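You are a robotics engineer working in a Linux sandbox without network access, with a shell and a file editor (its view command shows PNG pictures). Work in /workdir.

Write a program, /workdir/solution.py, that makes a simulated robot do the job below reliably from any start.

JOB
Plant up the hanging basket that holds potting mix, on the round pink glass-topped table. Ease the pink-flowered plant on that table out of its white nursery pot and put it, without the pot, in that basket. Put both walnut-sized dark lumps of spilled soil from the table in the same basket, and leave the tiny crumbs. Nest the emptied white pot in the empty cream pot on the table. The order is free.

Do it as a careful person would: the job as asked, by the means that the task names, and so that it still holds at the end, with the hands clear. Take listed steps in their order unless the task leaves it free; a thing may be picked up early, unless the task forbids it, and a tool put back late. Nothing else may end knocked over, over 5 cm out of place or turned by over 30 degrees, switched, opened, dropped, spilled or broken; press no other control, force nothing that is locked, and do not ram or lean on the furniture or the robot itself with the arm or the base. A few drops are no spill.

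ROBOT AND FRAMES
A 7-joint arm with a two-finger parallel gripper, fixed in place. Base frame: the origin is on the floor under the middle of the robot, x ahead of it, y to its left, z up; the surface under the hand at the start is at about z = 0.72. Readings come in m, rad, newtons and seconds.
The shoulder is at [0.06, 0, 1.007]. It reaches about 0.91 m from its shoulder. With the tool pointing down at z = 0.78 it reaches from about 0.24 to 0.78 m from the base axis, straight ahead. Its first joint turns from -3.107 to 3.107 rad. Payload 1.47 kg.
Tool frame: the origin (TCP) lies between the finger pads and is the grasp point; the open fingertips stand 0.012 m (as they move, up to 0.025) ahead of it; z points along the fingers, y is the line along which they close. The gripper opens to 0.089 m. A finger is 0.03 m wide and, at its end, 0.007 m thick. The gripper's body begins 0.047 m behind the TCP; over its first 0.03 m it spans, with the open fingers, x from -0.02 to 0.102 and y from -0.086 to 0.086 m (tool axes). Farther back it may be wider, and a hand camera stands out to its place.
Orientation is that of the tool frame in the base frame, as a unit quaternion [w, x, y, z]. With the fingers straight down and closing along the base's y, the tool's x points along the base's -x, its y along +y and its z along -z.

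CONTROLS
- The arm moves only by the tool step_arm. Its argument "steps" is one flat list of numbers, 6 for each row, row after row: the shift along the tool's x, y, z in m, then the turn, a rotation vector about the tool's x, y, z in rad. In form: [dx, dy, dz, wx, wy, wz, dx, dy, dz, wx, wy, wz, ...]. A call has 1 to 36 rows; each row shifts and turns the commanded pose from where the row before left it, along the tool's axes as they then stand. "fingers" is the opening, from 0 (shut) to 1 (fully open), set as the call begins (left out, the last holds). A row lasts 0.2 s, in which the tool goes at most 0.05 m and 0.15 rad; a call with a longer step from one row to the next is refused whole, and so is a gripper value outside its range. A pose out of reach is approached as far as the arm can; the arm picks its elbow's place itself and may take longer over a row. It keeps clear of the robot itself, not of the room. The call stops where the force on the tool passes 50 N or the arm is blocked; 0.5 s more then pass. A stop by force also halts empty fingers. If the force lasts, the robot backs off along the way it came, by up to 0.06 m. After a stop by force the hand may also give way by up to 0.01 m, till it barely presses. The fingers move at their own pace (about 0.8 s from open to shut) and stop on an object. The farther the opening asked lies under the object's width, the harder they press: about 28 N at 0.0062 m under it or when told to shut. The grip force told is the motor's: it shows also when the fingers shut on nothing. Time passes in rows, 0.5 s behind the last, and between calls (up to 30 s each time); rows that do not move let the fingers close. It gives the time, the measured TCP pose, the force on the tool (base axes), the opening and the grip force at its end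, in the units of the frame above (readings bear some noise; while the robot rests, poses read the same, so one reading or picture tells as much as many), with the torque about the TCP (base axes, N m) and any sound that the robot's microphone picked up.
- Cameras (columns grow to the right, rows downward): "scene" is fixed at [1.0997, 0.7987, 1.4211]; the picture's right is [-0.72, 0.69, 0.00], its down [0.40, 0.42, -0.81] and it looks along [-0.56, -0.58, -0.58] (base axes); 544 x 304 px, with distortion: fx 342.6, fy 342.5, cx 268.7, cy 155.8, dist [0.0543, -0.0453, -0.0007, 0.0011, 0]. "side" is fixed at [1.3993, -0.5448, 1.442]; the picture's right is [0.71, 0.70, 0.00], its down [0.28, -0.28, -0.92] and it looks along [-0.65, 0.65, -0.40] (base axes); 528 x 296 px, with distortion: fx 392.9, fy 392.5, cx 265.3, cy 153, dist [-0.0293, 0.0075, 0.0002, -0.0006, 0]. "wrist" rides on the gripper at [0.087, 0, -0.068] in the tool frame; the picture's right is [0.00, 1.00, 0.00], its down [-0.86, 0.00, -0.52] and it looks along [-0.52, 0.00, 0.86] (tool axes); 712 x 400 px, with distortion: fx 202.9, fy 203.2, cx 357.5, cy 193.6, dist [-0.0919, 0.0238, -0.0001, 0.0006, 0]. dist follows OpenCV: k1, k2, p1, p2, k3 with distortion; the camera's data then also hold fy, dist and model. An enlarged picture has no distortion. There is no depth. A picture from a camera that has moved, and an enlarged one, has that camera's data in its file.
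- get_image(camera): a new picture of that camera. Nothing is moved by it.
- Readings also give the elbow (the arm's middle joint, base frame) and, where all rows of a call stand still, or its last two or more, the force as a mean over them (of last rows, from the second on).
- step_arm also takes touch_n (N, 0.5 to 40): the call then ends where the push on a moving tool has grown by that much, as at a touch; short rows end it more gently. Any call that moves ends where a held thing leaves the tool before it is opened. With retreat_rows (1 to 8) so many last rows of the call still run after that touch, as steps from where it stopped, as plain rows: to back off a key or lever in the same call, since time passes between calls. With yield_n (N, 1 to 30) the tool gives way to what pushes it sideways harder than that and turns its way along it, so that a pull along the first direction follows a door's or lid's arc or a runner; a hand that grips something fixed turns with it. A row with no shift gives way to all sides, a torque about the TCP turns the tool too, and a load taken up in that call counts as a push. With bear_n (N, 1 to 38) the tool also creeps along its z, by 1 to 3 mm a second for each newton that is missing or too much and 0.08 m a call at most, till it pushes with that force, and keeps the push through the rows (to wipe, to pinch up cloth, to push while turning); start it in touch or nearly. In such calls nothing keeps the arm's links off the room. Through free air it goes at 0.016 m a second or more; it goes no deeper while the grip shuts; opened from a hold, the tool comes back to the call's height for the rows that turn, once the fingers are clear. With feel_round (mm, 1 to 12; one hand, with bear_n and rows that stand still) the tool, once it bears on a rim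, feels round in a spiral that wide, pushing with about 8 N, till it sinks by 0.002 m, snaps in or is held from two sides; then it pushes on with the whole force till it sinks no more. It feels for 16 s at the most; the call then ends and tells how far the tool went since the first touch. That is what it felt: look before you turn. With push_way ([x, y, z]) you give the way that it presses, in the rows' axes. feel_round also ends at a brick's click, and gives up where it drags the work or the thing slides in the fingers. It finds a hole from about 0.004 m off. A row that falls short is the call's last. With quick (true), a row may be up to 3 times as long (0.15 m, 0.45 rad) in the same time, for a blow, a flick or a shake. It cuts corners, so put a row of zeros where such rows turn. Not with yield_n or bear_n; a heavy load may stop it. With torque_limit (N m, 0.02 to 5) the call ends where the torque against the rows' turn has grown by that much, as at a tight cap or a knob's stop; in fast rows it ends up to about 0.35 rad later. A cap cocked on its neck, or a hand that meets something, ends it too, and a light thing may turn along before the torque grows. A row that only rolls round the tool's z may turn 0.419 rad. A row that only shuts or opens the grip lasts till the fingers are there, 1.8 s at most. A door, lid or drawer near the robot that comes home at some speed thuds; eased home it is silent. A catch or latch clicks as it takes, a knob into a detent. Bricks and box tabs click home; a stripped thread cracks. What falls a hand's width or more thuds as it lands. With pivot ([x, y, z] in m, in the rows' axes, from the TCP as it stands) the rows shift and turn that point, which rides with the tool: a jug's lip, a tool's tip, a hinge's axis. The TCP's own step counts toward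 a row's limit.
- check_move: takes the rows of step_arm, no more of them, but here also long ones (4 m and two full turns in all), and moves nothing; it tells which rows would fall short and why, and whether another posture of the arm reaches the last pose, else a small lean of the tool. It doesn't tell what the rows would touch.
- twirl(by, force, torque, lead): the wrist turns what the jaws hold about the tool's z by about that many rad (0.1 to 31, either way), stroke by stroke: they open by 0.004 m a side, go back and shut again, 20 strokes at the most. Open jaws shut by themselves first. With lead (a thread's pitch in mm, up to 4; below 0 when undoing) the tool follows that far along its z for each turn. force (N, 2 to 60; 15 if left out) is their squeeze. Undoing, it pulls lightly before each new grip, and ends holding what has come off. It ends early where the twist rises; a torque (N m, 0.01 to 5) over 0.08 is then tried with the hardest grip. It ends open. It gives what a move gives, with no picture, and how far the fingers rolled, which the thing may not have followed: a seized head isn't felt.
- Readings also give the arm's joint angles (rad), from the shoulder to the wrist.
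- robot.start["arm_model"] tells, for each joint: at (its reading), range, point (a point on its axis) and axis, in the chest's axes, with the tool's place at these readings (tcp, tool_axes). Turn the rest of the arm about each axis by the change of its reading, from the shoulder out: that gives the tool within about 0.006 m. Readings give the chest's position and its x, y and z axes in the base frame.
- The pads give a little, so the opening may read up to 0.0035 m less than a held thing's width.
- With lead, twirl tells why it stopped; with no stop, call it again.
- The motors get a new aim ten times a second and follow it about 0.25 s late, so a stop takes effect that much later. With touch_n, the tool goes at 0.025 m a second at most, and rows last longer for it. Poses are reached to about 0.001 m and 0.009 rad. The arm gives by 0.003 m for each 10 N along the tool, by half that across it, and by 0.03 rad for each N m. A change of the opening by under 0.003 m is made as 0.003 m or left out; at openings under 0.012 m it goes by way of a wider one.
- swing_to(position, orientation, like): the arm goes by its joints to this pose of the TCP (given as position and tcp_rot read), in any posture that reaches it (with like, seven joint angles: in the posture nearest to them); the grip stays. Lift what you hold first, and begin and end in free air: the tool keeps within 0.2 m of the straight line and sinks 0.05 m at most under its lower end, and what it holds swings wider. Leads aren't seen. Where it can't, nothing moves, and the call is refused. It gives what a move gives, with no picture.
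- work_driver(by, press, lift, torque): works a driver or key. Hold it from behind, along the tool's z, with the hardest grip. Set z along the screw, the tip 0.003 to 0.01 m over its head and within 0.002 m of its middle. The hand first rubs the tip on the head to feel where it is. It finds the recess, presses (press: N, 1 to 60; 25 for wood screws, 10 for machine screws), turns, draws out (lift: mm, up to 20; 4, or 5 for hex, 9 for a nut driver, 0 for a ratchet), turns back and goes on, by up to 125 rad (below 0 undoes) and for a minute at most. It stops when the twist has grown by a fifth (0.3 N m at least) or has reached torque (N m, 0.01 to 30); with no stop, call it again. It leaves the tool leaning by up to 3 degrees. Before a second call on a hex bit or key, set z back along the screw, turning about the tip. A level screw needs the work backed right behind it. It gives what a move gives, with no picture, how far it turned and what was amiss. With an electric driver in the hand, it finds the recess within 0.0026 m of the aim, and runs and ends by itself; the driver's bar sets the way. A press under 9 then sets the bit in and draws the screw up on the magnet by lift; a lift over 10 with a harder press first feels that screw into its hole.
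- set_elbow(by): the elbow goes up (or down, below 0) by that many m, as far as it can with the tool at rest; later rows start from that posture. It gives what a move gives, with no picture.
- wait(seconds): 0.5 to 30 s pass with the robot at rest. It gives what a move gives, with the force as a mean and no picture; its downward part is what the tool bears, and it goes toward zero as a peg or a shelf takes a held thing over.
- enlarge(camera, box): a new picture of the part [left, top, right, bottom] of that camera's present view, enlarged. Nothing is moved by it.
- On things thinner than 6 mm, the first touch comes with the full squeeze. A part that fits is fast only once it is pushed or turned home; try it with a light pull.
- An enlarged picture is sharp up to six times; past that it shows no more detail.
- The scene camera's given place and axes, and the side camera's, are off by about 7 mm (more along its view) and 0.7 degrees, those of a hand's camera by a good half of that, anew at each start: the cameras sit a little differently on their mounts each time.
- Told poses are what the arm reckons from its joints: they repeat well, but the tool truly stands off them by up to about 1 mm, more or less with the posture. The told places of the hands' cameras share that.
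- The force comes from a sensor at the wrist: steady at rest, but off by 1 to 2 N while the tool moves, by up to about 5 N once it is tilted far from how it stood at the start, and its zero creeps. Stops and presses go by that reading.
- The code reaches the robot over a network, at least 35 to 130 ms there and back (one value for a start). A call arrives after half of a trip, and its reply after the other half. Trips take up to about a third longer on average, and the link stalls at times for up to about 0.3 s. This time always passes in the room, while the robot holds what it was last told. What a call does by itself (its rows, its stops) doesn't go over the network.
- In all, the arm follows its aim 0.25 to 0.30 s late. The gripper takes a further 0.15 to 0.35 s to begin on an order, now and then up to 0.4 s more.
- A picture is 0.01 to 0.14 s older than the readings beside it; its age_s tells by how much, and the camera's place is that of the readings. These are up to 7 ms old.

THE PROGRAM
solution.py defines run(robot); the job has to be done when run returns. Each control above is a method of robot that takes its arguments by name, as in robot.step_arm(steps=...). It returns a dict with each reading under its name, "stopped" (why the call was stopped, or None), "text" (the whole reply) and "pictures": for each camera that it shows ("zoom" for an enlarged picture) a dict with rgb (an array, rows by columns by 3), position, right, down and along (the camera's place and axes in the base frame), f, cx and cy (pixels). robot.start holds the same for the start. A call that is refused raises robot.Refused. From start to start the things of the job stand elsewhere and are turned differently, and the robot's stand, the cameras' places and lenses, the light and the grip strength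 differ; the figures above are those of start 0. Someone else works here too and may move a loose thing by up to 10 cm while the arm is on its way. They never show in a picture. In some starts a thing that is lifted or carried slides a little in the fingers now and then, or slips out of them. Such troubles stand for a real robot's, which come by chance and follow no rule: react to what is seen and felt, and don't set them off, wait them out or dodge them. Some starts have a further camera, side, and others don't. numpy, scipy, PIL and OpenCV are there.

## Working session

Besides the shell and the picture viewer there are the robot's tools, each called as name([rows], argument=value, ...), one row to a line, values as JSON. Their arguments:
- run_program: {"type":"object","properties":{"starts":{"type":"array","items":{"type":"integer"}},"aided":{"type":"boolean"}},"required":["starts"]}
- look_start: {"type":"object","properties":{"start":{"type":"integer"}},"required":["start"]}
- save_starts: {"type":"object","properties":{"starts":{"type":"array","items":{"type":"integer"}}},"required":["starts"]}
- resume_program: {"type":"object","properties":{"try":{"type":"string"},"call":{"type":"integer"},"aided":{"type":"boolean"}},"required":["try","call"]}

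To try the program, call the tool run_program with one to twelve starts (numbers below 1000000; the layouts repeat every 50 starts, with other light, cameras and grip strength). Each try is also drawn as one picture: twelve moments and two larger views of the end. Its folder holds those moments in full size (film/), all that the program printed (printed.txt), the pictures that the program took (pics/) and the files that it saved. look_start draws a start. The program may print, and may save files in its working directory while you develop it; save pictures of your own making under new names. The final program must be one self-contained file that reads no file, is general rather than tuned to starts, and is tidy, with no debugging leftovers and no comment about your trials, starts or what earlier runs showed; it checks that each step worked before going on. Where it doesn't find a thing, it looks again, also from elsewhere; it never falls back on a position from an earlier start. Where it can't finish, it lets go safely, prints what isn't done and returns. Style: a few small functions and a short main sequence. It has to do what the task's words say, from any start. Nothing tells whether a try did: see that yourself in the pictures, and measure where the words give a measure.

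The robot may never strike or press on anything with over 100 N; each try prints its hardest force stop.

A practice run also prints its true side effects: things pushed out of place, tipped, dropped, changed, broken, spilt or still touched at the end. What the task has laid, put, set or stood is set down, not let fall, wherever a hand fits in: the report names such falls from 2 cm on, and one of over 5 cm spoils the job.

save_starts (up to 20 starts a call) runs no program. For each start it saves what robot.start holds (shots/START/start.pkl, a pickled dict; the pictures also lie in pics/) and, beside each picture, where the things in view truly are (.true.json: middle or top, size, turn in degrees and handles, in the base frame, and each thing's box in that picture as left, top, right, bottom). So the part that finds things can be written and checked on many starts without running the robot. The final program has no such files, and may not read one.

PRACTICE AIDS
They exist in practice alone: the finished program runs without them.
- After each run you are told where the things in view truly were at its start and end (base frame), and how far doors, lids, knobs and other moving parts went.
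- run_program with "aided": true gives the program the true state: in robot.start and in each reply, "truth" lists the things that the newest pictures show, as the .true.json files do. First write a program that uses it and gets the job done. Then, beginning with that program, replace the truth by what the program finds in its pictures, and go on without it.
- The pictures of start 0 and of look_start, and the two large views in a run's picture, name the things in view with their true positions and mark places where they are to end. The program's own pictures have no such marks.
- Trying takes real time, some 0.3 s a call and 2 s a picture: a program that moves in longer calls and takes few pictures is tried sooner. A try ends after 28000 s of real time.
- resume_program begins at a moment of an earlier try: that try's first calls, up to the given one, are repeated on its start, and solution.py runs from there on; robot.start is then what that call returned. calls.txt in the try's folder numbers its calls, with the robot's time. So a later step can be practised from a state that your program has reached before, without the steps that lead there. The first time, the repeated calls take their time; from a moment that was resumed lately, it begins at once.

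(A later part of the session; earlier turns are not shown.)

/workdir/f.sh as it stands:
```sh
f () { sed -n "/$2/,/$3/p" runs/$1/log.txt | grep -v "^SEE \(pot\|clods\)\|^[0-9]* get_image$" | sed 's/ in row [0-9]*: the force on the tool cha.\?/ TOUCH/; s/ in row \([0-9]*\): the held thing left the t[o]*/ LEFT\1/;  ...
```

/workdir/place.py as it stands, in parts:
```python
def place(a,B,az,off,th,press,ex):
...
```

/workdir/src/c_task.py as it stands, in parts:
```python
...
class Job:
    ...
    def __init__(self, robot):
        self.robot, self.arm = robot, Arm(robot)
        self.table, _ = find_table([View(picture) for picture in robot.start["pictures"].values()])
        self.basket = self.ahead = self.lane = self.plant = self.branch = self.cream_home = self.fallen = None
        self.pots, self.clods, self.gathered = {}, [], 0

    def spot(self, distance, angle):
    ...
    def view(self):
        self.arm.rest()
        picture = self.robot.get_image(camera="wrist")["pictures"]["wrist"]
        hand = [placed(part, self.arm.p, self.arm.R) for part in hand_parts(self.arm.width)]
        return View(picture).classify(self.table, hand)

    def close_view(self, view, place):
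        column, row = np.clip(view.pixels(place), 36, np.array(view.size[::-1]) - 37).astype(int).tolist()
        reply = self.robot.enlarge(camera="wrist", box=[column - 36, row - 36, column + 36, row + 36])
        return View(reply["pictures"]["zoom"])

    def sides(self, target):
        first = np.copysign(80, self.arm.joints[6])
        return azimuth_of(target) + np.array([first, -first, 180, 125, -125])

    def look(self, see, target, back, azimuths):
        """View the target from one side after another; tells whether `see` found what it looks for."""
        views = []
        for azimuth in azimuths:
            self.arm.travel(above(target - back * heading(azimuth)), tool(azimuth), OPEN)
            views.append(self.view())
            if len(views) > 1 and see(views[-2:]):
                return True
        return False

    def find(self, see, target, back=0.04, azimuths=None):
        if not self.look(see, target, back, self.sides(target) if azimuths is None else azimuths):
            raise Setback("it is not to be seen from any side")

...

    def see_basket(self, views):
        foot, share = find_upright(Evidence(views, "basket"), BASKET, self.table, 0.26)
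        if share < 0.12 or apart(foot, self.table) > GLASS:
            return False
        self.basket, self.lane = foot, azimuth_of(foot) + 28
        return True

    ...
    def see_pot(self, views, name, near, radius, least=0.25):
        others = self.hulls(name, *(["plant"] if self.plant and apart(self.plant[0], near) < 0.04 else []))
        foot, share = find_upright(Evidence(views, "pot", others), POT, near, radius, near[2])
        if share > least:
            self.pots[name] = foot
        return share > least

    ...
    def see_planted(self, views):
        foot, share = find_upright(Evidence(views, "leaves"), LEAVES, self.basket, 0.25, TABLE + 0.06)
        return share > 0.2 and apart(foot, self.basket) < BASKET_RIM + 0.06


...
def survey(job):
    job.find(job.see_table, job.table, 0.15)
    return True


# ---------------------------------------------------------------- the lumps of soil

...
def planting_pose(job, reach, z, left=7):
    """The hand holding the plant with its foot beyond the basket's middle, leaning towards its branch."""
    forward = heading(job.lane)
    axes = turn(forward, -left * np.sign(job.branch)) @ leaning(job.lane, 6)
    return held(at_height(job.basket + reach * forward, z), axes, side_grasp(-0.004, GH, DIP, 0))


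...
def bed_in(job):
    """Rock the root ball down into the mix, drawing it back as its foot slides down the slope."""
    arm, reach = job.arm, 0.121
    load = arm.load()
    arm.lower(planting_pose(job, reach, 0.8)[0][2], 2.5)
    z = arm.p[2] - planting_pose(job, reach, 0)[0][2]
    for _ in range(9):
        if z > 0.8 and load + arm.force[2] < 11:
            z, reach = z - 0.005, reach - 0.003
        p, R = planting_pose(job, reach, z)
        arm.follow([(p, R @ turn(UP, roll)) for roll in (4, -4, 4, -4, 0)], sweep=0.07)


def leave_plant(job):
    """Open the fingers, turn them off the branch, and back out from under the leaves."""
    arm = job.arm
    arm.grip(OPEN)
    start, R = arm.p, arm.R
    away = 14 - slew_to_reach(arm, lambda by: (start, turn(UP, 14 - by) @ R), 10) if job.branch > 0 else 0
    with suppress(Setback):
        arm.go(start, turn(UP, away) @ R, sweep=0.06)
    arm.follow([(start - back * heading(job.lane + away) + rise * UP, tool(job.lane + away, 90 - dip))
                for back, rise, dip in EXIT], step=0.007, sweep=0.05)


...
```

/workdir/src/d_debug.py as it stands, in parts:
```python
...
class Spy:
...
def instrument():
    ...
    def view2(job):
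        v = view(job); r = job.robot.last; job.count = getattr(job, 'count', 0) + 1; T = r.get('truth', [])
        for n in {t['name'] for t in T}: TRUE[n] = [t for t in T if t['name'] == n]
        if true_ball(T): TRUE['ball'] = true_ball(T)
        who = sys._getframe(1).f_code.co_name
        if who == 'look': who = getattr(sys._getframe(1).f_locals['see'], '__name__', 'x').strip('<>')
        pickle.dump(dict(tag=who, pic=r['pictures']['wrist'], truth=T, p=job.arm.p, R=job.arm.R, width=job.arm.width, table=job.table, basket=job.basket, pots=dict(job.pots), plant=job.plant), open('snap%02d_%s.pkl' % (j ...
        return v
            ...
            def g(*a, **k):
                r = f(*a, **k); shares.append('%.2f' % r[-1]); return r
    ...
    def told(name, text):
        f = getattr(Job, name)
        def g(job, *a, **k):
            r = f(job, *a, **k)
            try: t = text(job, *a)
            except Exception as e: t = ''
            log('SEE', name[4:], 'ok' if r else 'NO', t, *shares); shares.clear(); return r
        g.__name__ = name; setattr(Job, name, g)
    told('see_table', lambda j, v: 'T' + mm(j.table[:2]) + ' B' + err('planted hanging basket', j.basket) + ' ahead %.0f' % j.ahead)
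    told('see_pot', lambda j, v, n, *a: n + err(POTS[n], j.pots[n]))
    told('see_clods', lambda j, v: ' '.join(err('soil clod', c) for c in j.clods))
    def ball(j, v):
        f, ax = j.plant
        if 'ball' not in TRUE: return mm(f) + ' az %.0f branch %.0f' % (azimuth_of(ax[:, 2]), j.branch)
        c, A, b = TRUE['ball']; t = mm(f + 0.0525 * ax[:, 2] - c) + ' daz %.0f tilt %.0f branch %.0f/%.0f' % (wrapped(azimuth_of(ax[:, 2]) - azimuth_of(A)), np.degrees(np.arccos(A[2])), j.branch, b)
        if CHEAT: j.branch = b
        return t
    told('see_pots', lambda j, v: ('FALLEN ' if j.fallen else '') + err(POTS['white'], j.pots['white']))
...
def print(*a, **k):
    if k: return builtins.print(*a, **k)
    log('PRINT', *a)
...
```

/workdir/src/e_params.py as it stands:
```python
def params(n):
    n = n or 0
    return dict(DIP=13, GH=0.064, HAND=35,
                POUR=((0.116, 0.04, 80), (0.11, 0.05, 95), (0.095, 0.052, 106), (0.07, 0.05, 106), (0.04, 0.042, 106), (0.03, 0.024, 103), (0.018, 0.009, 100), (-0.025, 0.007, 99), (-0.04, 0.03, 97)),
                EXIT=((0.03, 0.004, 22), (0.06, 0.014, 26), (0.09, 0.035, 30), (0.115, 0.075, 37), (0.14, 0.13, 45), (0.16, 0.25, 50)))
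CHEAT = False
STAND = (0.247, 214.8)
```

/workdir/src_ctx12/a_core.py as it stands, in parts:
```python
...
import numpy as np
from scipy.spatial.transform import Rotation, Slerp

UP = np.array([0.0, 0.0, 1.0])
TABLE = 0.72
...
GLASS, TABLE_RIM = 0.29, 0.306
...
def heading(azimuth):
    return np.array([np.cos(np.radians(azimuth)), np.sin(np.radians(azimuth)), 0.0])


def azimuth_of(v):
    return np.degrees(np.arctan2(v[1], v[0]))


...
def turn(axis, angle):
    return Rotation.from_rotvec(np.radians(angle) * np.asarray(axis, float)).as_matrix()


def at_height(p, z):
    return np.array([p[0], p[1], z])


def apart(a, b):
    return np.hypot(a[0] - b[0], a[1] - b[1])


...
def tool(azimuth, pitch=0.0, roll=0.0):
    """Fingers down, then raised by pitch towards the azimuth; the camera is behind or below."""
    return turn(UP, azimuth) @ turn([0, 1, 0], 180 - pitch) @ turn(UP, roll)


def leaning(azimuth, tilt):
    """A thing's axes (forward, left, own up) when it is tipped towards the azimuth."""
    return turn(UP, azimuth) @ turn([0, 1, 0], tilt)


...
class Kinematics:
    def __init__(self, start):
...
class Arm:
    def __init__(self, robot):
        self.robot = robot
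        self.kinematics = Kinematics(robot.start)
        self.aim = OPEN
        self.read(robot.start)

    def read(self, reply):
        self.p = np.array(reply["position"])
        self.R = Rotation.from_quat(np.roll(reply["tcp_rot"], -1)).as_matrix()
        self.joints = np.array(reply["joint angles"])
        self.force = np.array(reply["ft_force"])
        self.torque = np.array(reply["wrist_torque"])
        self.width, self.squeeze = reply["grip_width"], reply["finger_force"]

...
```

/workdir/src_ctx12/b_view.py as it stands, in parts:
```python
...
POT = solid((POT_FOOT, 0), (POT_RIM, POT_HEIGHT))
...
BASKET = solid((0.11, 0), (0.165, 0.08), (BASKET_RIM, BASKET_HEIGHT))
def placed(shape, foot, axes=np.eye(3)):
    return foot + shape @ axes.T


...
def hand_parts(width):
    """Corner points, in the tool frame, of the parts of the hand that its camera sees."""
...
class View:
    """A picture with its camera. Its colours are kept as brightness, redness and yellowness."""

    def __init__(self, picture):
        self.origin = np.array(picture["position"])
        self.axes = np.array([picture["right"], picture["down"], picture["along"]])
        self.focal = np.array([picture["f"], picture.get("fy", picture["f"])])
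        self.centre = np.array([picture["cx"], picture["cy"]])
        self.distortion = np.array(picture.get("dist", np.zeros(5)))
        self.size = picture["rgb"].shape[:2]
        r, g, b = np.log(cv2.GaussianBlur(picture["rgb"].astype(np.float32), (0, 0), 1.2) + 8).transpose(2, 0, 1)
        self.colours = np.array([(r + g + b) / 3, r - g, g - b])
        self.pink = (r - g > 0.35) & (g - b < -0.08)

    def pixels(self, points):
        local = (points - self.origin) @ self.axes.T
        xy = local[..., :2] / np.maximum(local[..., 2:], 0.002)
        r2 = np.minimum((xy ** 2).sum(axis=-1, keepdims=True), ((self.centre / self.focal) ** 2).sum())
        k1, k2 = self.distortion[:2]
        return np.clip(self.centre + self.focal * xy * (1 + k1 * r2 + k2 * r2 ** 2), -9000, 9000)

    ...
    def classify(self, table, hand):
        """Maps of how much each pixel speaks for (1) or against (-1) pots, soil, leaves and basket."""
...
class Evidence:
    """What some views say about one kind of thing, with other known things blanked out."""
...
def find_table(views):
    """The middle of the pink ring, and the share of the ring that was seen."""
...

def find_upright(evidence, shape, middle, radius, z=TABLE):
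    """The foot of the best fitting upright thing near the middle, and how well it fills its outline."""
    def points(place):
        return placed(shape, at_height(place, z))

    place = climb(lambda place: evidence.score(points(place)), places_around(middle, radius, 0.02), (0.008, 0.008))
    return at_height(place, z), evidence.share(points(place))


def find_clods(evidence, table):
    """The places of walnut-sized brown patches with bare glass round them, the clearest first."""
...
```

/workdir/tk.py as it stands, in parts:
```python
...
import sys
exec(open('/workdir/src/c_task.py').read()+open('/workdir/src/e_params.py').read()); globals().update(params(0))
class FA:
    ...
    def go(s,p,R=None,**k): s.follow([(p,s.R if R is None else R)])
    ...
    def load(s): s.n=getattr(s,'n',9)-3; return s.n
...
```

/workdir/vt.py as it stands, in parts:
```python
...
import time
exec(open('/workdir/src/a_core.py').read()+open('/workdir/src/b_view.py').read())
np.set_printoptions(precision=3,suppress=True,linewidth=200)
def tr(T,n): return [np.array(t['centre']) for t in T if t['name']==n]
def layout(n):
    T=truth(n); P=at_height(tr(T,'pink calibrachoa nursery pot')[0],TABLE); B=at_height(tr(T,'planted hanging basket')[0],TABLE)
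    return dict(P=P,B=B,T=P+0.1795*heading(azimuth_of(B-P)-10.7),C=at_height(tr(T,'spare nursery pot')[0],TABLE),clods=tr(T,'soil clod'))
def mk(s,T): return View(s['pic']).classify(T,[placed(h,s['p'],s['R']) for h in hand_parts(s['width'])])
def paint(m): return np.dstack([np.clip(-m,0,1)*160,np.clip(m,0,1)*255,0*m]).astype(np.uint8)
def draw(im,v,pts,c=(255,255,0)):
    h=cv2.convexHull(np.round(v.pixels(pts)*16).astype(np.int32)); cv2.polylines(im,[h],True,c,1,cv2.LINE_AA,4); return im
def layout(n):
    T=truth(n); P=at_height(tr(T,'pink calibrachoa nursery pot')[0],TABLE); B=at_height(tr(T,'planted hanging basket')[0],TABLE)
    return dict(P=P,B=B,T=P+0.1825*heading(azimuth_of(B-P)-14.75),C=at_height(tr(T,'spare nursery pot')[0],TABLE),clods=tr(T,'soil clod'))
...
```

```bash
cd /workdir; grep -n "^SEE\|^PRINT\|^PHASE" runs/112_start49/log.txt | cut -d: -f2- | sed 's/^SEE //; s/^PHASE /#/' | cut -c1-75 | tail -n +22 | paste -sd'|'; . ./f.sh; f 112_start49 "PHASE grasp_ball" "SEE planted" 42 130
```

```text
#pinch_pot|pot ok cream(5 -7) 0.53|pot ok cream(4 -9) 0.60|pot ok white(6 -11) 0.51 0.11|#grasp_potted|pot ok white(-1 8) 0.41|pot ok white(3 -4) 0.28|#pour|#right_pot|#stand_pot|pot ok cream(5 -7) 0.36 0.63|pots ok (4 -12) 0.52 0.38|#pinch_pot|pot ok white(4 -8) 0.33|ball ok (5 -6 1) daz -1 tilt 68 branch 55/31 0.74|#grasp_ball|g79.8:85.1/18|#carry_plant|#bed_in|#leave_plant|planted NO  0.96 0.10|planted ok  0.46|pot ok white(4 -6) 0.57|#pinch_pot|pot ok white(0 11) 0.50|PRINT put_back: the pot is no longer there|#stand_clear|pot ok white(4 -8) 0.56|#pinch_pot|pot ok white(1 10) 0.49|PRINT put_back: the pot is no longer there|#stand_clear|pot ok white(3 -7) 0.55|#pinch_pot|pot ok white(1 7) 0.52|pot ok white(3 -11) 0.53
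PHASE grasp_ball
179 (450 6 1070) F-0,1,1 w88.7/0 
180 (450 7 845) F0,1,1 w88.7/0 
181 (450 6 846) F-0,1,0 w88.7/0 
183 (434 42 793) F-0,1,1 w88.7/0 
184 (452 110 781) F-4,-1,2 w88.7/0  sh[-21]
185 (451 111 782) F-4,-1,3 w85.1/18  sh[-22]
SEE g79.8:85.1/18
PHASE carry_plant
186 (426 70 876) F1,1,-1 w85.1/17  pl(425 75 859 t7 y-39) sh[-19]
187 (701 534 969) F1,1,-1 w85.1/18  pl(702 537 952 t11 y-65) sh[-18]
188 (696 536 914) F1,1,-1 w85.1/18  pl(698 539 897 t13 y-65) sh[-18]
PHASE bed_in
189 (695 537 914) F2,1,-1 w85.1/18  sh[-18]
190 (695 537 895) F1,1,-0 w85.1/18 TOUCH pl(696 538 879 t16 y-65) sh[-15]
191 (694 533 891) F1,1,0 w85.1/18  pl(695 534 875 t15 y-65) sh[-15]
192 (693 531 885) F1,1,2 w85.1/17  pl(694 532 869 t16 y-65) sh[-15]
193 (690 529 882) F2,1,3 w85.1/17  pl(692 530 865 t15 y-65) sh[-15]
194 (690 526 876) F2,1,6 w85.1/18  pl(691 527 860 t14 y-65) sh[-17]
195 (689 523 872) F2,0,6 w85.1/17  pl(690 525 856 t14 y-65) sh[-20]
196 (687 520 868) F2,0,9 w85.1/17  pl(689 523 851 t12 y-65) sh[-22]
197 (686 518 865) F2,-0,13 w85.1/18  pl(689 521 848 t12 y-66) sh[-23]
198 (686 518 861) F2,-1,13 w84.4/16  sh[-25]
199 (685 518 860) F2,-0,12 w84.4/16  sh[-26]
PHASE leave_plant
200 (686 518 862) F2,1,2 w88.7/0  pl(688 518 853 t8 y-67) sh[-17]
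201 (683 517 850) F1,0,5 w88.7/0 
202 (649 378 1017) F1,1,2 w88.7/0  pl(687 512 852 t4 y-64)
203 (645 362 1110) F1,1,1 w88.7/0  pl(687 509 852 t3 y-65)
204 (594 289 1070) F0,1,-0 w88.7/0  pl(688 505 851 t6 y-65)
205 (594 289 1070) F0,1,-0 w88.7/0 
206 (594 289 1070) F0,1,-0 w88.7/0 
208 (499 432 1070) F-0,1,-0 w88.7/0  pl(682 458 840 t51 y-48)
209 (499 432 1070) F-0,0,-0 w88.7/0 
210 (499 432 1070) F0,0,-0 w88.7/0 
SEE planted NO  0.96 0.10
```

```bash
cd /workdir && . ./f.sh; for s in 34 38 41 45 46 47 48; do echo -n "$s: "; grep -B2 -A3 "PHASE leave_plant" runs/112_start$s/log.txt | grep -v PHASE | sed 's/^[0-9]* ([0-9]* [0-9]* \([0-9]*\)) F[-0-9]*,[-0-9]*,\([-0-9]*\) w\S* j \S* \(\S*\) \S* */\1 F\2 j\3 /; s/pl([0-9]* [0-9]* \([0-9]* t[0-9]*\) y[-0-9]*)/[\1]/; s/cl4[^)]*)//g; s/sh\[.*//' | paste -sd'|'; done; tail -14 runs/112_start49/calls.txt | head -2; python3 - <<'E'
from PIL import Image
import glob
f=sorted(glob.glob('/workdir/runs/112_start4[79]/pics/*wrist.png'))
import pickle
ims=[Image.fromarray(pickle.load(open(sorted(glob.glob('/workdir/runs/112_start%d/snap*see_planted.pkl'%s))[k],'rb'))['pic']['rgb']).crop((150,0,560,300)) for s,k in ((47,0),(49,0),(49,1))]
o=Image.new('RGB',(1230,300))
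for i,m in enumerate(ims): o.paste(m,(410*i,0))
o.save('/workdir/o.png')
E
```

```text
34: 868 F4 j0.5 [849 t12] |862 F5 j0.5 [844 t10] |862 F-0 j0.5 [850 t8] |859 F1 j0.3 [849 t10]|1017 F-0 j-0.0 [849 t5]
38: 860 F-1 j0.5  |860 F-1 j0.4 |859 F-3 j0.4 |858 F-2 j0.3 [844 t22] |1015 F-3 j-0.1 [844 t26] 
41: 863 F5 j0.5 |862 F5 j0.5 |861 F0 j0.5 [849 t12] |856 F1 j0.4 |1018 F-0 j0.0 [848 t7]
45: 867 F3 j0.4 [849 t16] |862 F4 j0.4 [844 t15]  |862 F-1 j0.4 [849 t11] |858 F0 j0.3 [848 t10]|1019 F-0 j-0.0 [848 t9] 
46: 861 F5 j0.5 [845 t11] |859 F5 j0.5 |860 F-0 j0.5 [848 t8] |854 F0 j0.4 |1017 F-0 j0.1 
47: 863 F7 j0.4 |862 F7 j0.4 |862 F1 j0.4 [854 t6] |856 F2 j0.4 |1018 F0 j0.0 [854 t3]
48: 861 F1 j0.5 |861 F1 j0.4  |860 F-1 j0.4 [851 t14] |859 F-1 j0.3 [851 t15] |1016 F-2 j-0.1 [850 t10]
261 437.6 s step_arm
262 439.2 s step_arm
```

View /workdir/o.png

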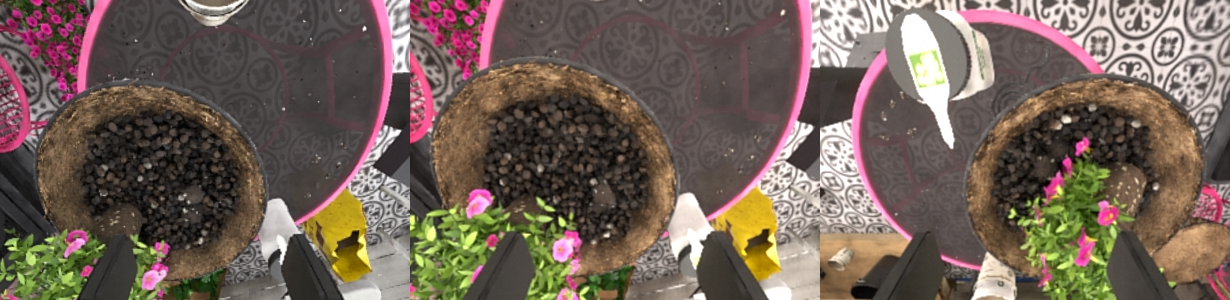

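```bash
cd /workdir && grep "cr(" runs/112_start49/log.txt | sed 's/^\([0-9]*\).*\(cr([^)]*)\).*/\1 \2/' | paste -sd' '; grep -o "pot([^)]*)" runs/112_start49/log.txt | tail -4 | paste -sd' '; ls runs/112_start49/snap* | xargs -n1 basename | tail -14 | paste -sd' '; cat > ta.py <<'E'
from vt import *
import glob
from PIL import Image
F=sorted(glob.glob('runs/112_start49/snap*.pkl'))[-11:-8]; o=[]
for f in F:
    s=pickle.load(open(f,'rb')); v=mk(s,s['table']); t=tr(s['truth'],'pink calibrachoa nursery pot')[0]-0.061*UP
    c=v.pixels(t+0.06*UP).astype(int); x0,y0=np.clip(c[0]-100,0,512),np.clip(c[1]-100,0,200)
    a=draw(s['pic']['rgb'].copy(),v,placed(POT,t)); b=draw(paint(v.maps['pot']),v,placed(POT,t))
    o.append(np.vstack([a[y0:y0+200,x0:x0+200],b[y0:y0+200,x0:x0+200]])); print(f)
Image.fromarray(np.hstack(o)).resize((900,600)).save('o.png')
E
python3 ta.py
```

```text
1 cr(672 92 781 t0 y-45) 92 cr(674 84 782 t1 y-56) 93 cr(707 101 788 t1 y-56) 94 cr(708 101 782 t1 y-56) 167 cr(709 97 782 t1 y-59) 261 cr(712 94 782 t1 y-65) 262 cr(675 86 781 t0 y-62)
pot(710 96 819 t1 y149) pot(711 92 819 t2 y143) pot(674 85 825 t2 y144) pot(675 85 818 t2 y144)
snap28_see_planted.pkl snap29_see_planted.pkl snap30_see_planted.pkl snap31_lambda.pkl snap32_lambda.pkl snap33_pinch_pot.pkl snap34_lambda.pkl snap35_lambda.pkl snap36_pinch_pot.pkl snap37_lambda.pkl snap38_lambda.pkl snap39_pinch_pot.pkl snap40_lambda.pkl snap41_lambda.pkl
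runs/112_start49/snap31_lambda.pkl
runs/112_start49/snap32_lambda.pkl
runs/112_start49/snap33_pinch_pot.pkl
```

View /workdir/o.png

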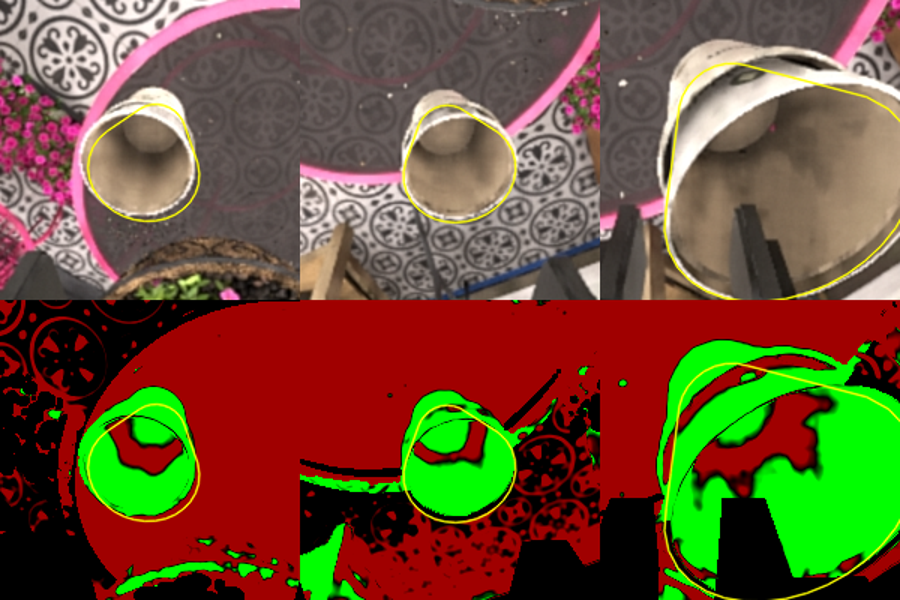

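```bash
cd /workdir && grep -h "^SEE table" runs/112_start*/log.txt runs/104_start*/log.txt | cut -c10-70; grep "^SEE\|^PHASE" runs/112_start49/log.txt | sed 's/^SEE //; s/^PHASE /#/' | cut -c1-75 | head -22 | paste -sd'|'; python3 -c "
from vt import *
L=layout(49); print(L['T'],L['B'],azimuth_of(L['B']-L['T']))"
```

```text
 ok T(612 272) B(-1 -0) ahead 55
 ok T(576 304) B(3 3) ahead 54
 ok T(612 272) B(-3 2) ahead 56
 ok T(580 304) B(0 -0) ahead 56
 ok T(580 236) B(3 -6) ahead 53
 ok T(544 272) B(1 -1) ahead 55
 ok T(576 300) B(-3 4) ahead 57
 ok T(556 256) B(-5 7) ahead 63
 ok T(344 520) B(-4 0) ahead 101
 ok T(576 304) B(3 3) ahead 55
 ok T(544 272) B(-1 3) ahead 56
 ok T(508 308) B(-3 3) ahead 56
 ok T(616 268) B(-3 0) ahead 57
 ok T(544 268) B(1 -2) ahead 55
 ok T(540 268) B(-5 1) ahead 56
 ok T(580 236) B(-1 -0) ahead 56
pot ok white(8 -10) 0.37 0.13 0.31 0.48 0.09|pot ok cream(7 -9) 0.75|table ok T(556 256) B(-5 7) ahead 63|pot ok white(8 -11) 0.33 0.50 0.11|pot ok cream(7 -10) 0.78|clods ok (8 -12) (1 -2)|#grasp_clod|cl41 42x46 a13|g32.5:36.9/9|#carry_clod|pot ok white(7 -11) 0.32 0.51 0.11|pot ok cream(7 -10) 0.74|clods ok (8 -13)|#grasp_clod|cl49 47x55 a-4|g33.5:35.9/7|#carry_clod|pot ok white(7 -11) 0.32 0.51 0.10|pot ok cream(7 -11) 0.75|clods NO |pot ok cream(4 -10) 0.53|#pinch_pot
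[0.543 0.27  0.72 ] [0.644 0.414 0.72 ] 55.06418178814162
```

```bash
cd /workdir; python3 - <<'E'
s=open('src/b_view.py').read()
s=s.replace('''    def __init__(self, picture):
        self.origin = np.array(picture["position"])
        self.axes = np.array([picture["right"], picture["down"], picture["along"]])
''','''    def __init__(self, picture, hand=np.eye(3), mounting=np.zeros(6)):
        self.hand = hand
        self.told = np.array([picture["position"], picture["right"], picture["down"], picture["along"]])
        self.mount(mounting)
''')
s=s.replace('''    def pixels(self, points):''','''    def mount(self, mounting):
        """Correct the told camera by a shift and a turn in the frame of the hand that carries it."""
        self.origin = self.told[0] + self.hand @ mounting[:3]
        self.axes = Rotation.from_rotvec(self.hand @ mounting[3:]).apply(self.told[1:])

    def pixels(self, points):''')
s=s.replace('''def find_upright(''','''def calibrate(views, table):
    """The table's middle and the camera's mounting that lay the pink ring best on both views of it."""
    ring = np.array([TABLE_RIM * heading(angle) for angle in range(360)]) + RING_Z * UP
    ridges = [cv2.GaussianBlur(pink, (0, 0), 2.5) - cv2.GaussianBlur(pink, (0, 0), 6)
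              for pink in (view.pink.astype(np.float32) for view in views)]
    spread = np.array([0.03, 0.03, 0, 0.004, 0.004, 0.005, 0.007, 0.007, 0.007])

    def misfit(values):
        shift, mounting = np.split(values * spread, [3])
        for view in views:
            view.mount(mounting)
        return PRIOR * values @ values - sum(map_coordinates(ridge, view.pixels(table + shift + ring).T[::-1], order=1).sum()
                                     for view, ridge in zip(views, ridges))

    shift, mounting = np.split(minimize(misfit, np.zeros(9), options={"eps": 0.01}).x * spread, [3])
    return table + shift, mounting


def find_upright(''',1)
open('src/b_view.py','w').write(s)
s=open('src/a_core.py').read()
s=s.replace("from scipy.spatial","from scipy.ndimage import map_coordinates\nfrom scipy.optimize import minimize\nfrom scipy.spatial")
open('src/a_core.py','w').write(s)
E
cat > tcal.py <<'E'
from vt import *
import glob,sys
from multiprocessing import Pool
def one(a):
    global RING_Z,PRIOR,TABLE_RIM
    d,rz,pr,rr=a; g=calibrate.__globals__; g.update(RING_Z=rz,PRIOR=pr,TABLE_RIM=rr)
    S=[pickle.load(open(f,'rb')) for f in sorted(glob.glob(d+'/snap*'))[:2]]
    V=[View(s['pic'],s['R']) for s in S]; T0,_=find_table(V); t=time.time(); T,m=calibrate(V,T0); t=time.time()-t
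    L=layout(int(d.split('start')[1])); return np.r_[(T0-L['T'])[:2]*1e3,(T-L['T'])[:2]*1e3,m[:3]*1e3,np.degrees(m[3:]),t]
if __name__=='__main__':
    D=sorted(glob.glob('runs/10[234]_*')+glob.glob('runs/112_*'))
    with Pool(8) as P:
        for rz,pr,rr in ((0,.3,.306),(-.006,.3,.306),(0,.3,.309),(0,1,.306)):
            o=np.array(P.map(one,[(d,rz,pr,rr) for d in D])); print(rz,pr,rr,'\n mean',o.mean(0).round(1),'\n std ',o.std(0).round(1),'\n 49  ',o[-1].round(1))
E
nproc; time python3 tcal.py
```

```text
2
0 0.3 0.306 
 mean [ 0.  -1.9 -1.9  0.4 -3.9 -0.1  0.1 -0.1 -0.1 -0.   0.8] 
 std  [3.2 3.6 3.4 4.1 2.6 1.6 4.2 0.2 0.2 0.1 0.4] 
 49   [ 12.6 -14.   15.1 -12.    1.9  -3.1  -3.    0.1  -0.7   0.1   0.3]
-0.006 0.3 0.306 
 mean [ 0.  -1.9 -1.7 -0.8 -3.5  0.3  4.4 -0.1  0.  -0.   0.7] 
 std  [3.2 3.6 4.1 5.6 3.1 1.7 3.8 0.2 0.2 0.1 0.3] 
 49   [ 12.6 -14.   15.  -12.3   0.9  -2.7   1.6   0.1  -0.6   0.1   0.2]
0 0.3 0.309 
 mean [-0.2  1.1 -1.6  1.3 -2.5 -0.4 -3.2 -0.1 -0.1 -0.   0.7] 
 std  [2.3 3.1 3.3 3.5 2.2 1.7 3.9 0.2 0.2 0.1 0.3] 
 49   [  0.6  -2.   15.1 -11.9   3.3  -2.8  -6.9   0.1  -0.6   0.1   0.1]
0 1 0.306 
 mean [ 0.  -1.9 -2.   0.2 -2.4  0.2  0.3 -0.1 -0.1 -0.   0.7] 
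 std  [3.2 3.6 3.3 4.2 1.8 1.2 3.3 0.1 0.1 0.1 0.2] 
 49   [ 12.6 -14.   14.2 -12.4  -0.3  -1.9  -3.4   0.1  -0.4   0.1   0.2]
real	0m23.423s
user	0m40.797s
sys	0m3.672s
```

```bash
cd /workdir && cat > ta.py <<'E'
from vt import *
import glob
from PIL import Image
F=sorted(glob.glob('runs/112_start49/snap*.pkl'))[:2]; o=[]; L=layout(49)
for f in F:
    s=pickle.load(open(f,'rb')); v=View(s['pic'],s['R']); a=s['pic']['rgb'].copy(); a[v.pink]=(0,90,255)
    for p in v.pixels(L['T']+np.array([.306*heading(k) for k in range(0,360,4)])).round().astype(int): cv2.circle(a,tuple(map(int,p)),1,(255,255,0),-1)
    for n in ('P','C'): draw(a,v,placed(POT,L[n]),(255,0,0))
    o.append(a[:,90:620])
Image.fromarray(np.hstack(o)).resize((1484,560)).save('o.png')
E
python3 ta.py
```

```text
(no output)
```

View /workdir/o.png

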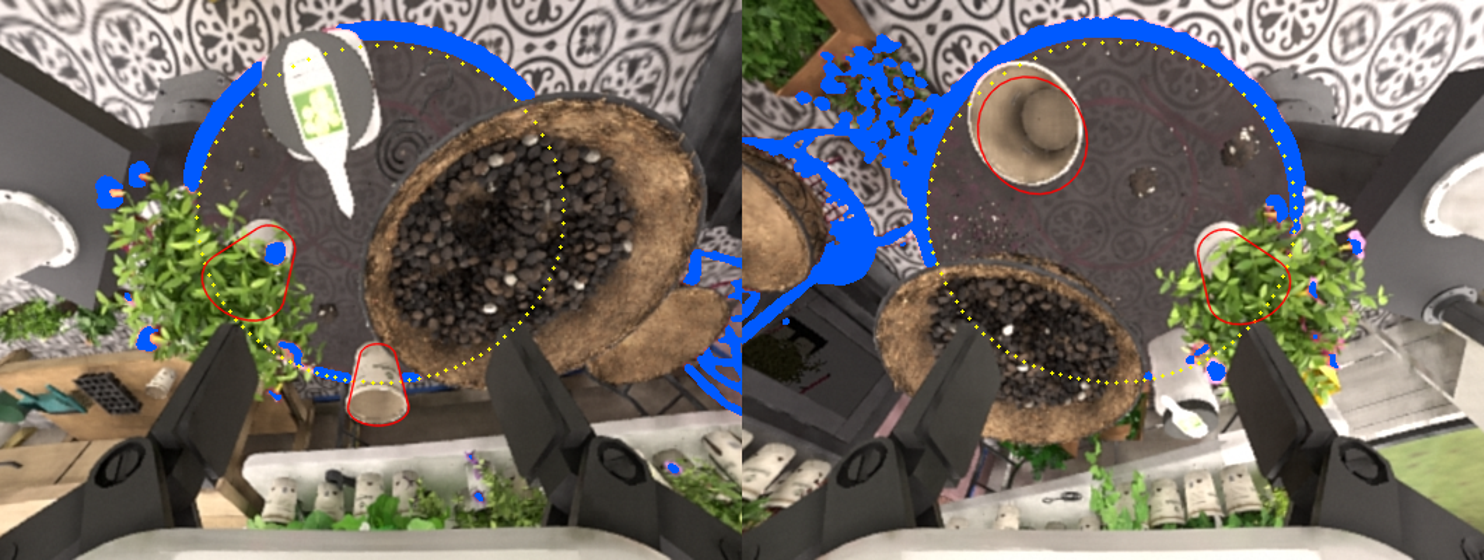

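```bash
cd /workdir && cat > tcal.py <<'E'
from vt import *
import glob,sys
from multiprocessing import Pool
def mk2(s,m): return View(s['pic'],s['R'],m).classify(s['table'],[placed(h,s['p'],s['R']) for h in hand_parts(s['width'])])
def ld(d,tag): return [pickle.load(open(f,'rb')) for f in sorted(glob.glob(d+'/snap*_%s.pkl'%tag))]
def hulls(s,*but):
    h=[placed(1.03*BASKET,s['basket'])]+[placed(1.12*POT,f-0.01*UP) for n,f in s['pots'].items() if n not in but]; return h
def one(d):
    S=ld(d,'lambda')[:2]
    if len(S)<2: return None
    Z=np.zeros(6); c=S[0]['pots']['cream']
    P=[find_upright(Evidence([mk2(s,Z)],'pot',hulls(s,'cream')),POT,c,0.02)[0] for s in S]
    e=np.linalg.lstsq((S[0]['R']-S[1]['R'])[:2,:2],(P[1]-P[0])[:2],rcond=None)[0]; m=np.r_[e,0,0,0,0]; out=[e*1e3]
    for tag,k in (('pinch_pot',0),('see_again',0),('see_again',1),('measure_clod',0),('measure_clod',1)):
        for mm in (Z,m):
            try:
                s=ld(d,tag)[k]; v=mk2(s,mm)
                if tag=='measure_clod':
                    T=tr(s['truth'],'soil clod'); C=find_clods(Evidence([v],'clod',hulls(s)),s['table']); C=min(C,key=lambda c:apart(c,v.origin)); er=min((C-t for t in T),key=np.linalg.norm)
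                else:
                    if tag=='pinch_pot' and len(ld(d,tag))>1: s=ld(d,tag)[1]; v=mk2(s,mm)
                    t=at_height(tr(s['truth'],'pink calibrachoa nursery pot')[0],TABLE); er=find_upright(Evidence([v],'pot',hulls(s,'white')),POT,s['pots']['white'],0.02)[0]-t
                fr=s['R'] if tag!='see_again' else tool(azimuth_of(s['R'][:,2]))
                out.append((fr.T@at_height(er,0))[:2]*1e3)
            except Exception as x: out.append(np.full(2,np.nan))
    return np.concatenate(out)
if __name__=='__main__':
    D=sorted(glob.glob('runs/10[234]_*')+glob.glob('runs/112_*'))
    with Pool(2) as P: o=np.array([r for r in P.map(one,D) if r is not None])
    o[np.abs(o)>25]=np.nan; np.save('cal.npy',o)
    print('mean',np.nanmean(o,0).round(1)); print('std ',np.nanstd(o,0).round(1)); print('max ',np.nanmax(np.abs(o),0).round(0)); print('49  ',o[-1].round(1))
E
time python3 tcal.py
```

```text
mean [-3.4  0.6  2.2  0.5 -1.1  1.1 -1.7 -0.8  1.8  0.7  2.   0.1  3.7 -0.6  2.5 -0.4 -0.8  0.2  2.3 -1.  -1.  -0.3]
std  [3.2 2.6 2.9 2.4 1.2 1.3 3.4 3.2 2.6 1.2 2.8 2.5 3.1 1.3 4.3 3.5 2.3 1.5 4.2 3.2 1.9 1.9]
max  [11.  5.  9.  5.  4.  4.  9.  8.  8.  3.  8.  5. 11.  3. 11.  6.  4.  3. 12.  7.  5.  4.]
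49   [-11.1   2.8   8.8  -1.8  -2.2   1.   -6.1  -4.6   8.1   0.1   4.5   1.3  11.1  -2.   10.7  -1.   -0.1   1.6  12.3  -6.7   1.3  -3.8]
real	0m36.481s
user	1m8.114s
sys	0m2.115s
```

```bash
cd /workdir && cp src_ctx12/a_core.py src/a_core.py && cp src_ctx12/b_view.py src/b_view.py && python3 - <<'E'
s=open('src/b_view.py').read()
s=s.replace('''    def __init__(self, picture):
        self.origin = np.array(picture["position"])
''','''    def __init__(self, picture, hand=np.eye(3), mounting=np.zeros(3)):
        self.hand = hand
        self.origin = picture["position"] + hand @ mounting
''')
open('src/b_view.py','w').write(s)
s=open('src/c_task.py').read()
s=s.replace("        self.pots, self.clods, self.gathered = {}, [], 0\n","        self.pots, self.clods, self.gathered, self.mounting = {}, [], 0, np.zeros(3)\n")
s=s.replace("return View(picture).classify(self.table, hand)","return View(picture, self.arm.R, self.mounting).classify(self.table, hand)")
s=s.replace('return View(reply["pictures"]["zoom"])','return View(reply["pictures"]["zoom"], self.arm.R, self.mounting)')
s=s.replace("def look(self, see, target, back, azimuths):","def look(self, see, target, back, azimuths, count=2):")
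s=s.replace("if len(views) > 1 and see(views[-2:]):","if len(views) >= count and see(views[-count:]):")
s=s.replace('''    def see_basket(self, views):''','''    def see_mounting(self, views):
        """Find the camera's offset on the hand that makes all the views agree on the cream pot's place."""
        feet, shares = zip(*(find_upright(Evidence([view], "pot", self.hulls("cream")), POT, self.pots["cream"], 0.12)
                             for view in views))
        equations = np.vstack([np.c_[np.eye(2), -view.hand[:2, :2]] for view in views])
        solution, misfit = np.linalg.lstsq(equations, np.array(feet)[:, :2].ravel(), rcond=None)[:2]
        if min(shares) < 0.25 or misfit[0] > 0.007 ** 2:
            return False
        self.mounting[:2] += solution[2:]
        return True

    def see_basket(self, views):''')
s=s.replace('''    job.find(job.see_table, job.table, 0.15)
    return True
''','''    job.find(job.see_table, job.table, 0.15)
    job.look(job.see_mounting, job.pots["cream"], 0.04, job.sides(job.pots["cream"]), 3)
    job.find(job.see_table, job.table, 0.15)
    return True
''')
s=s.replace('''        foot, share = find_upright(Evidence(views, "pot", others), POT, near, radius, near[2])''','''        shape = np.r_[POT, POT - (near[2] - TABLE) * UP]
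        foot, share = find_upright(Evidence(views, "pot", others), shape, near, radius, near[2])''')
s=s.replace("leaning(job.lane, 6)","leaning(job.lane, 9)").replace("0.121","0.117").replace("reach - 0.003","reach - 0.002")
s=s.replace("arm.go(start, turn(UP, away) @ R, sweep=0.06)","arm.go(start + 0.004 * UP, turn(UP, away) @ R, sweep=0.06)")
s=s.replace("if z > 0.8 and load","if z > 0.799 and load")
open('src/c_task.py','w').write(s)
s=open('src/e_params.py').read()
s=s.replace("(0.03, 0.004, 22), (0.06, 0.014, 26)","(0.03, 0.008, 24), (0.06, 0.018, 27)")
open('src/e_params.py','w').write(s)
s=open('src/d_debug.py').read()
s=s.replace("    told('see_pot', ","    told('see_mounting', lambda j, v: mm(j.mounting[:2]))\n    told('see_pot', ")
s=s.replace("table=job.table, basket","mounting=job.mounting.copy(), table=job.table, basket")
open('src/d_debug.py','w').write(s)
s=open('vt.py').read()
s=s.replace("def mk(s,T): return View(s['pic'])","def mk(s,T): return View(s['pic'],s['R'],s.get('mounting',np.zeros(3)))")
open('vt.py','w').write(s)
E
python3 tk.py | sed 's/grasp_pot.*grasp_bal/grasp_bal/' | tail -3
cat > ta.py <<'E'
from vt import *
import glob
D=sorted(glob.glob('runs/10[234]_*')+glob.glob('runs/112_*')); D=[d for d in D if len(glob.glob(d+'/snap*lambda.pkl'))>1]; E=np.load('cal.npy')[:,:2]/1e3
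for rr in (.306,.309,.312):
    find_table.__globals__['TABLE_RIM']=rr; o=[]
    for d,e in zip(D,E):
        S=[pickle.load(open(f,'rb')) for f in sorted(glob.glob(d+'/snap*'))[:2]]
        T,r=find_table([View(s['pic'],s['R'],np.r_[np.nan_to_num(e),0]) for s in S]); o.append(np.r_[(T-layout(int(d.split('start')[1]))['T'])[:2]*1e3,r*100])
    o=np.array(o); print(rr,o.mean(0).round(1),o.std(0).round(1),np.abs(o).max(0).round(0))
E
python3 ta.py
```

```text
[0.58 0.31] 0 0 0 10 6 grasp_bal e0 j4 1.33| carry_pla e0 j4 0.78| bed_in e0 j4 0.72| leave_pla e0 j4 0.73|
[0.61 0.27] 0 5 5 10 34 grasp_bal e0 j4 1.05| carry_pla e0 j4 0.66| bed_in e0 j4 0.60| leave_pla e0 j4 0.59|
[0.34 0.53] 5 15 15 0 37 grasp_bal e0 j4 1.32| carry_pla e0 j4 0.97| bed_in e0 j4 0.92| leave_pla e0 j4 0.90|
0.306 [-0.4  0.  31.4] [1.7 1.9 1.5] [ 3.  3. 33.]
0.309 [ 0.6  2.5 30.8] [1.5 1.9 2.1] [ 5.  6. 34.]
0.312 [ 0.6  4.  28.7] [1.8 2.8 2.9] [ 5. 10. 34.]
```

```bash
cd /workdir; ./b.sh a_core.py b_view.py c_task.py e_params.py d_debug.py
```

```text
(no output)
```

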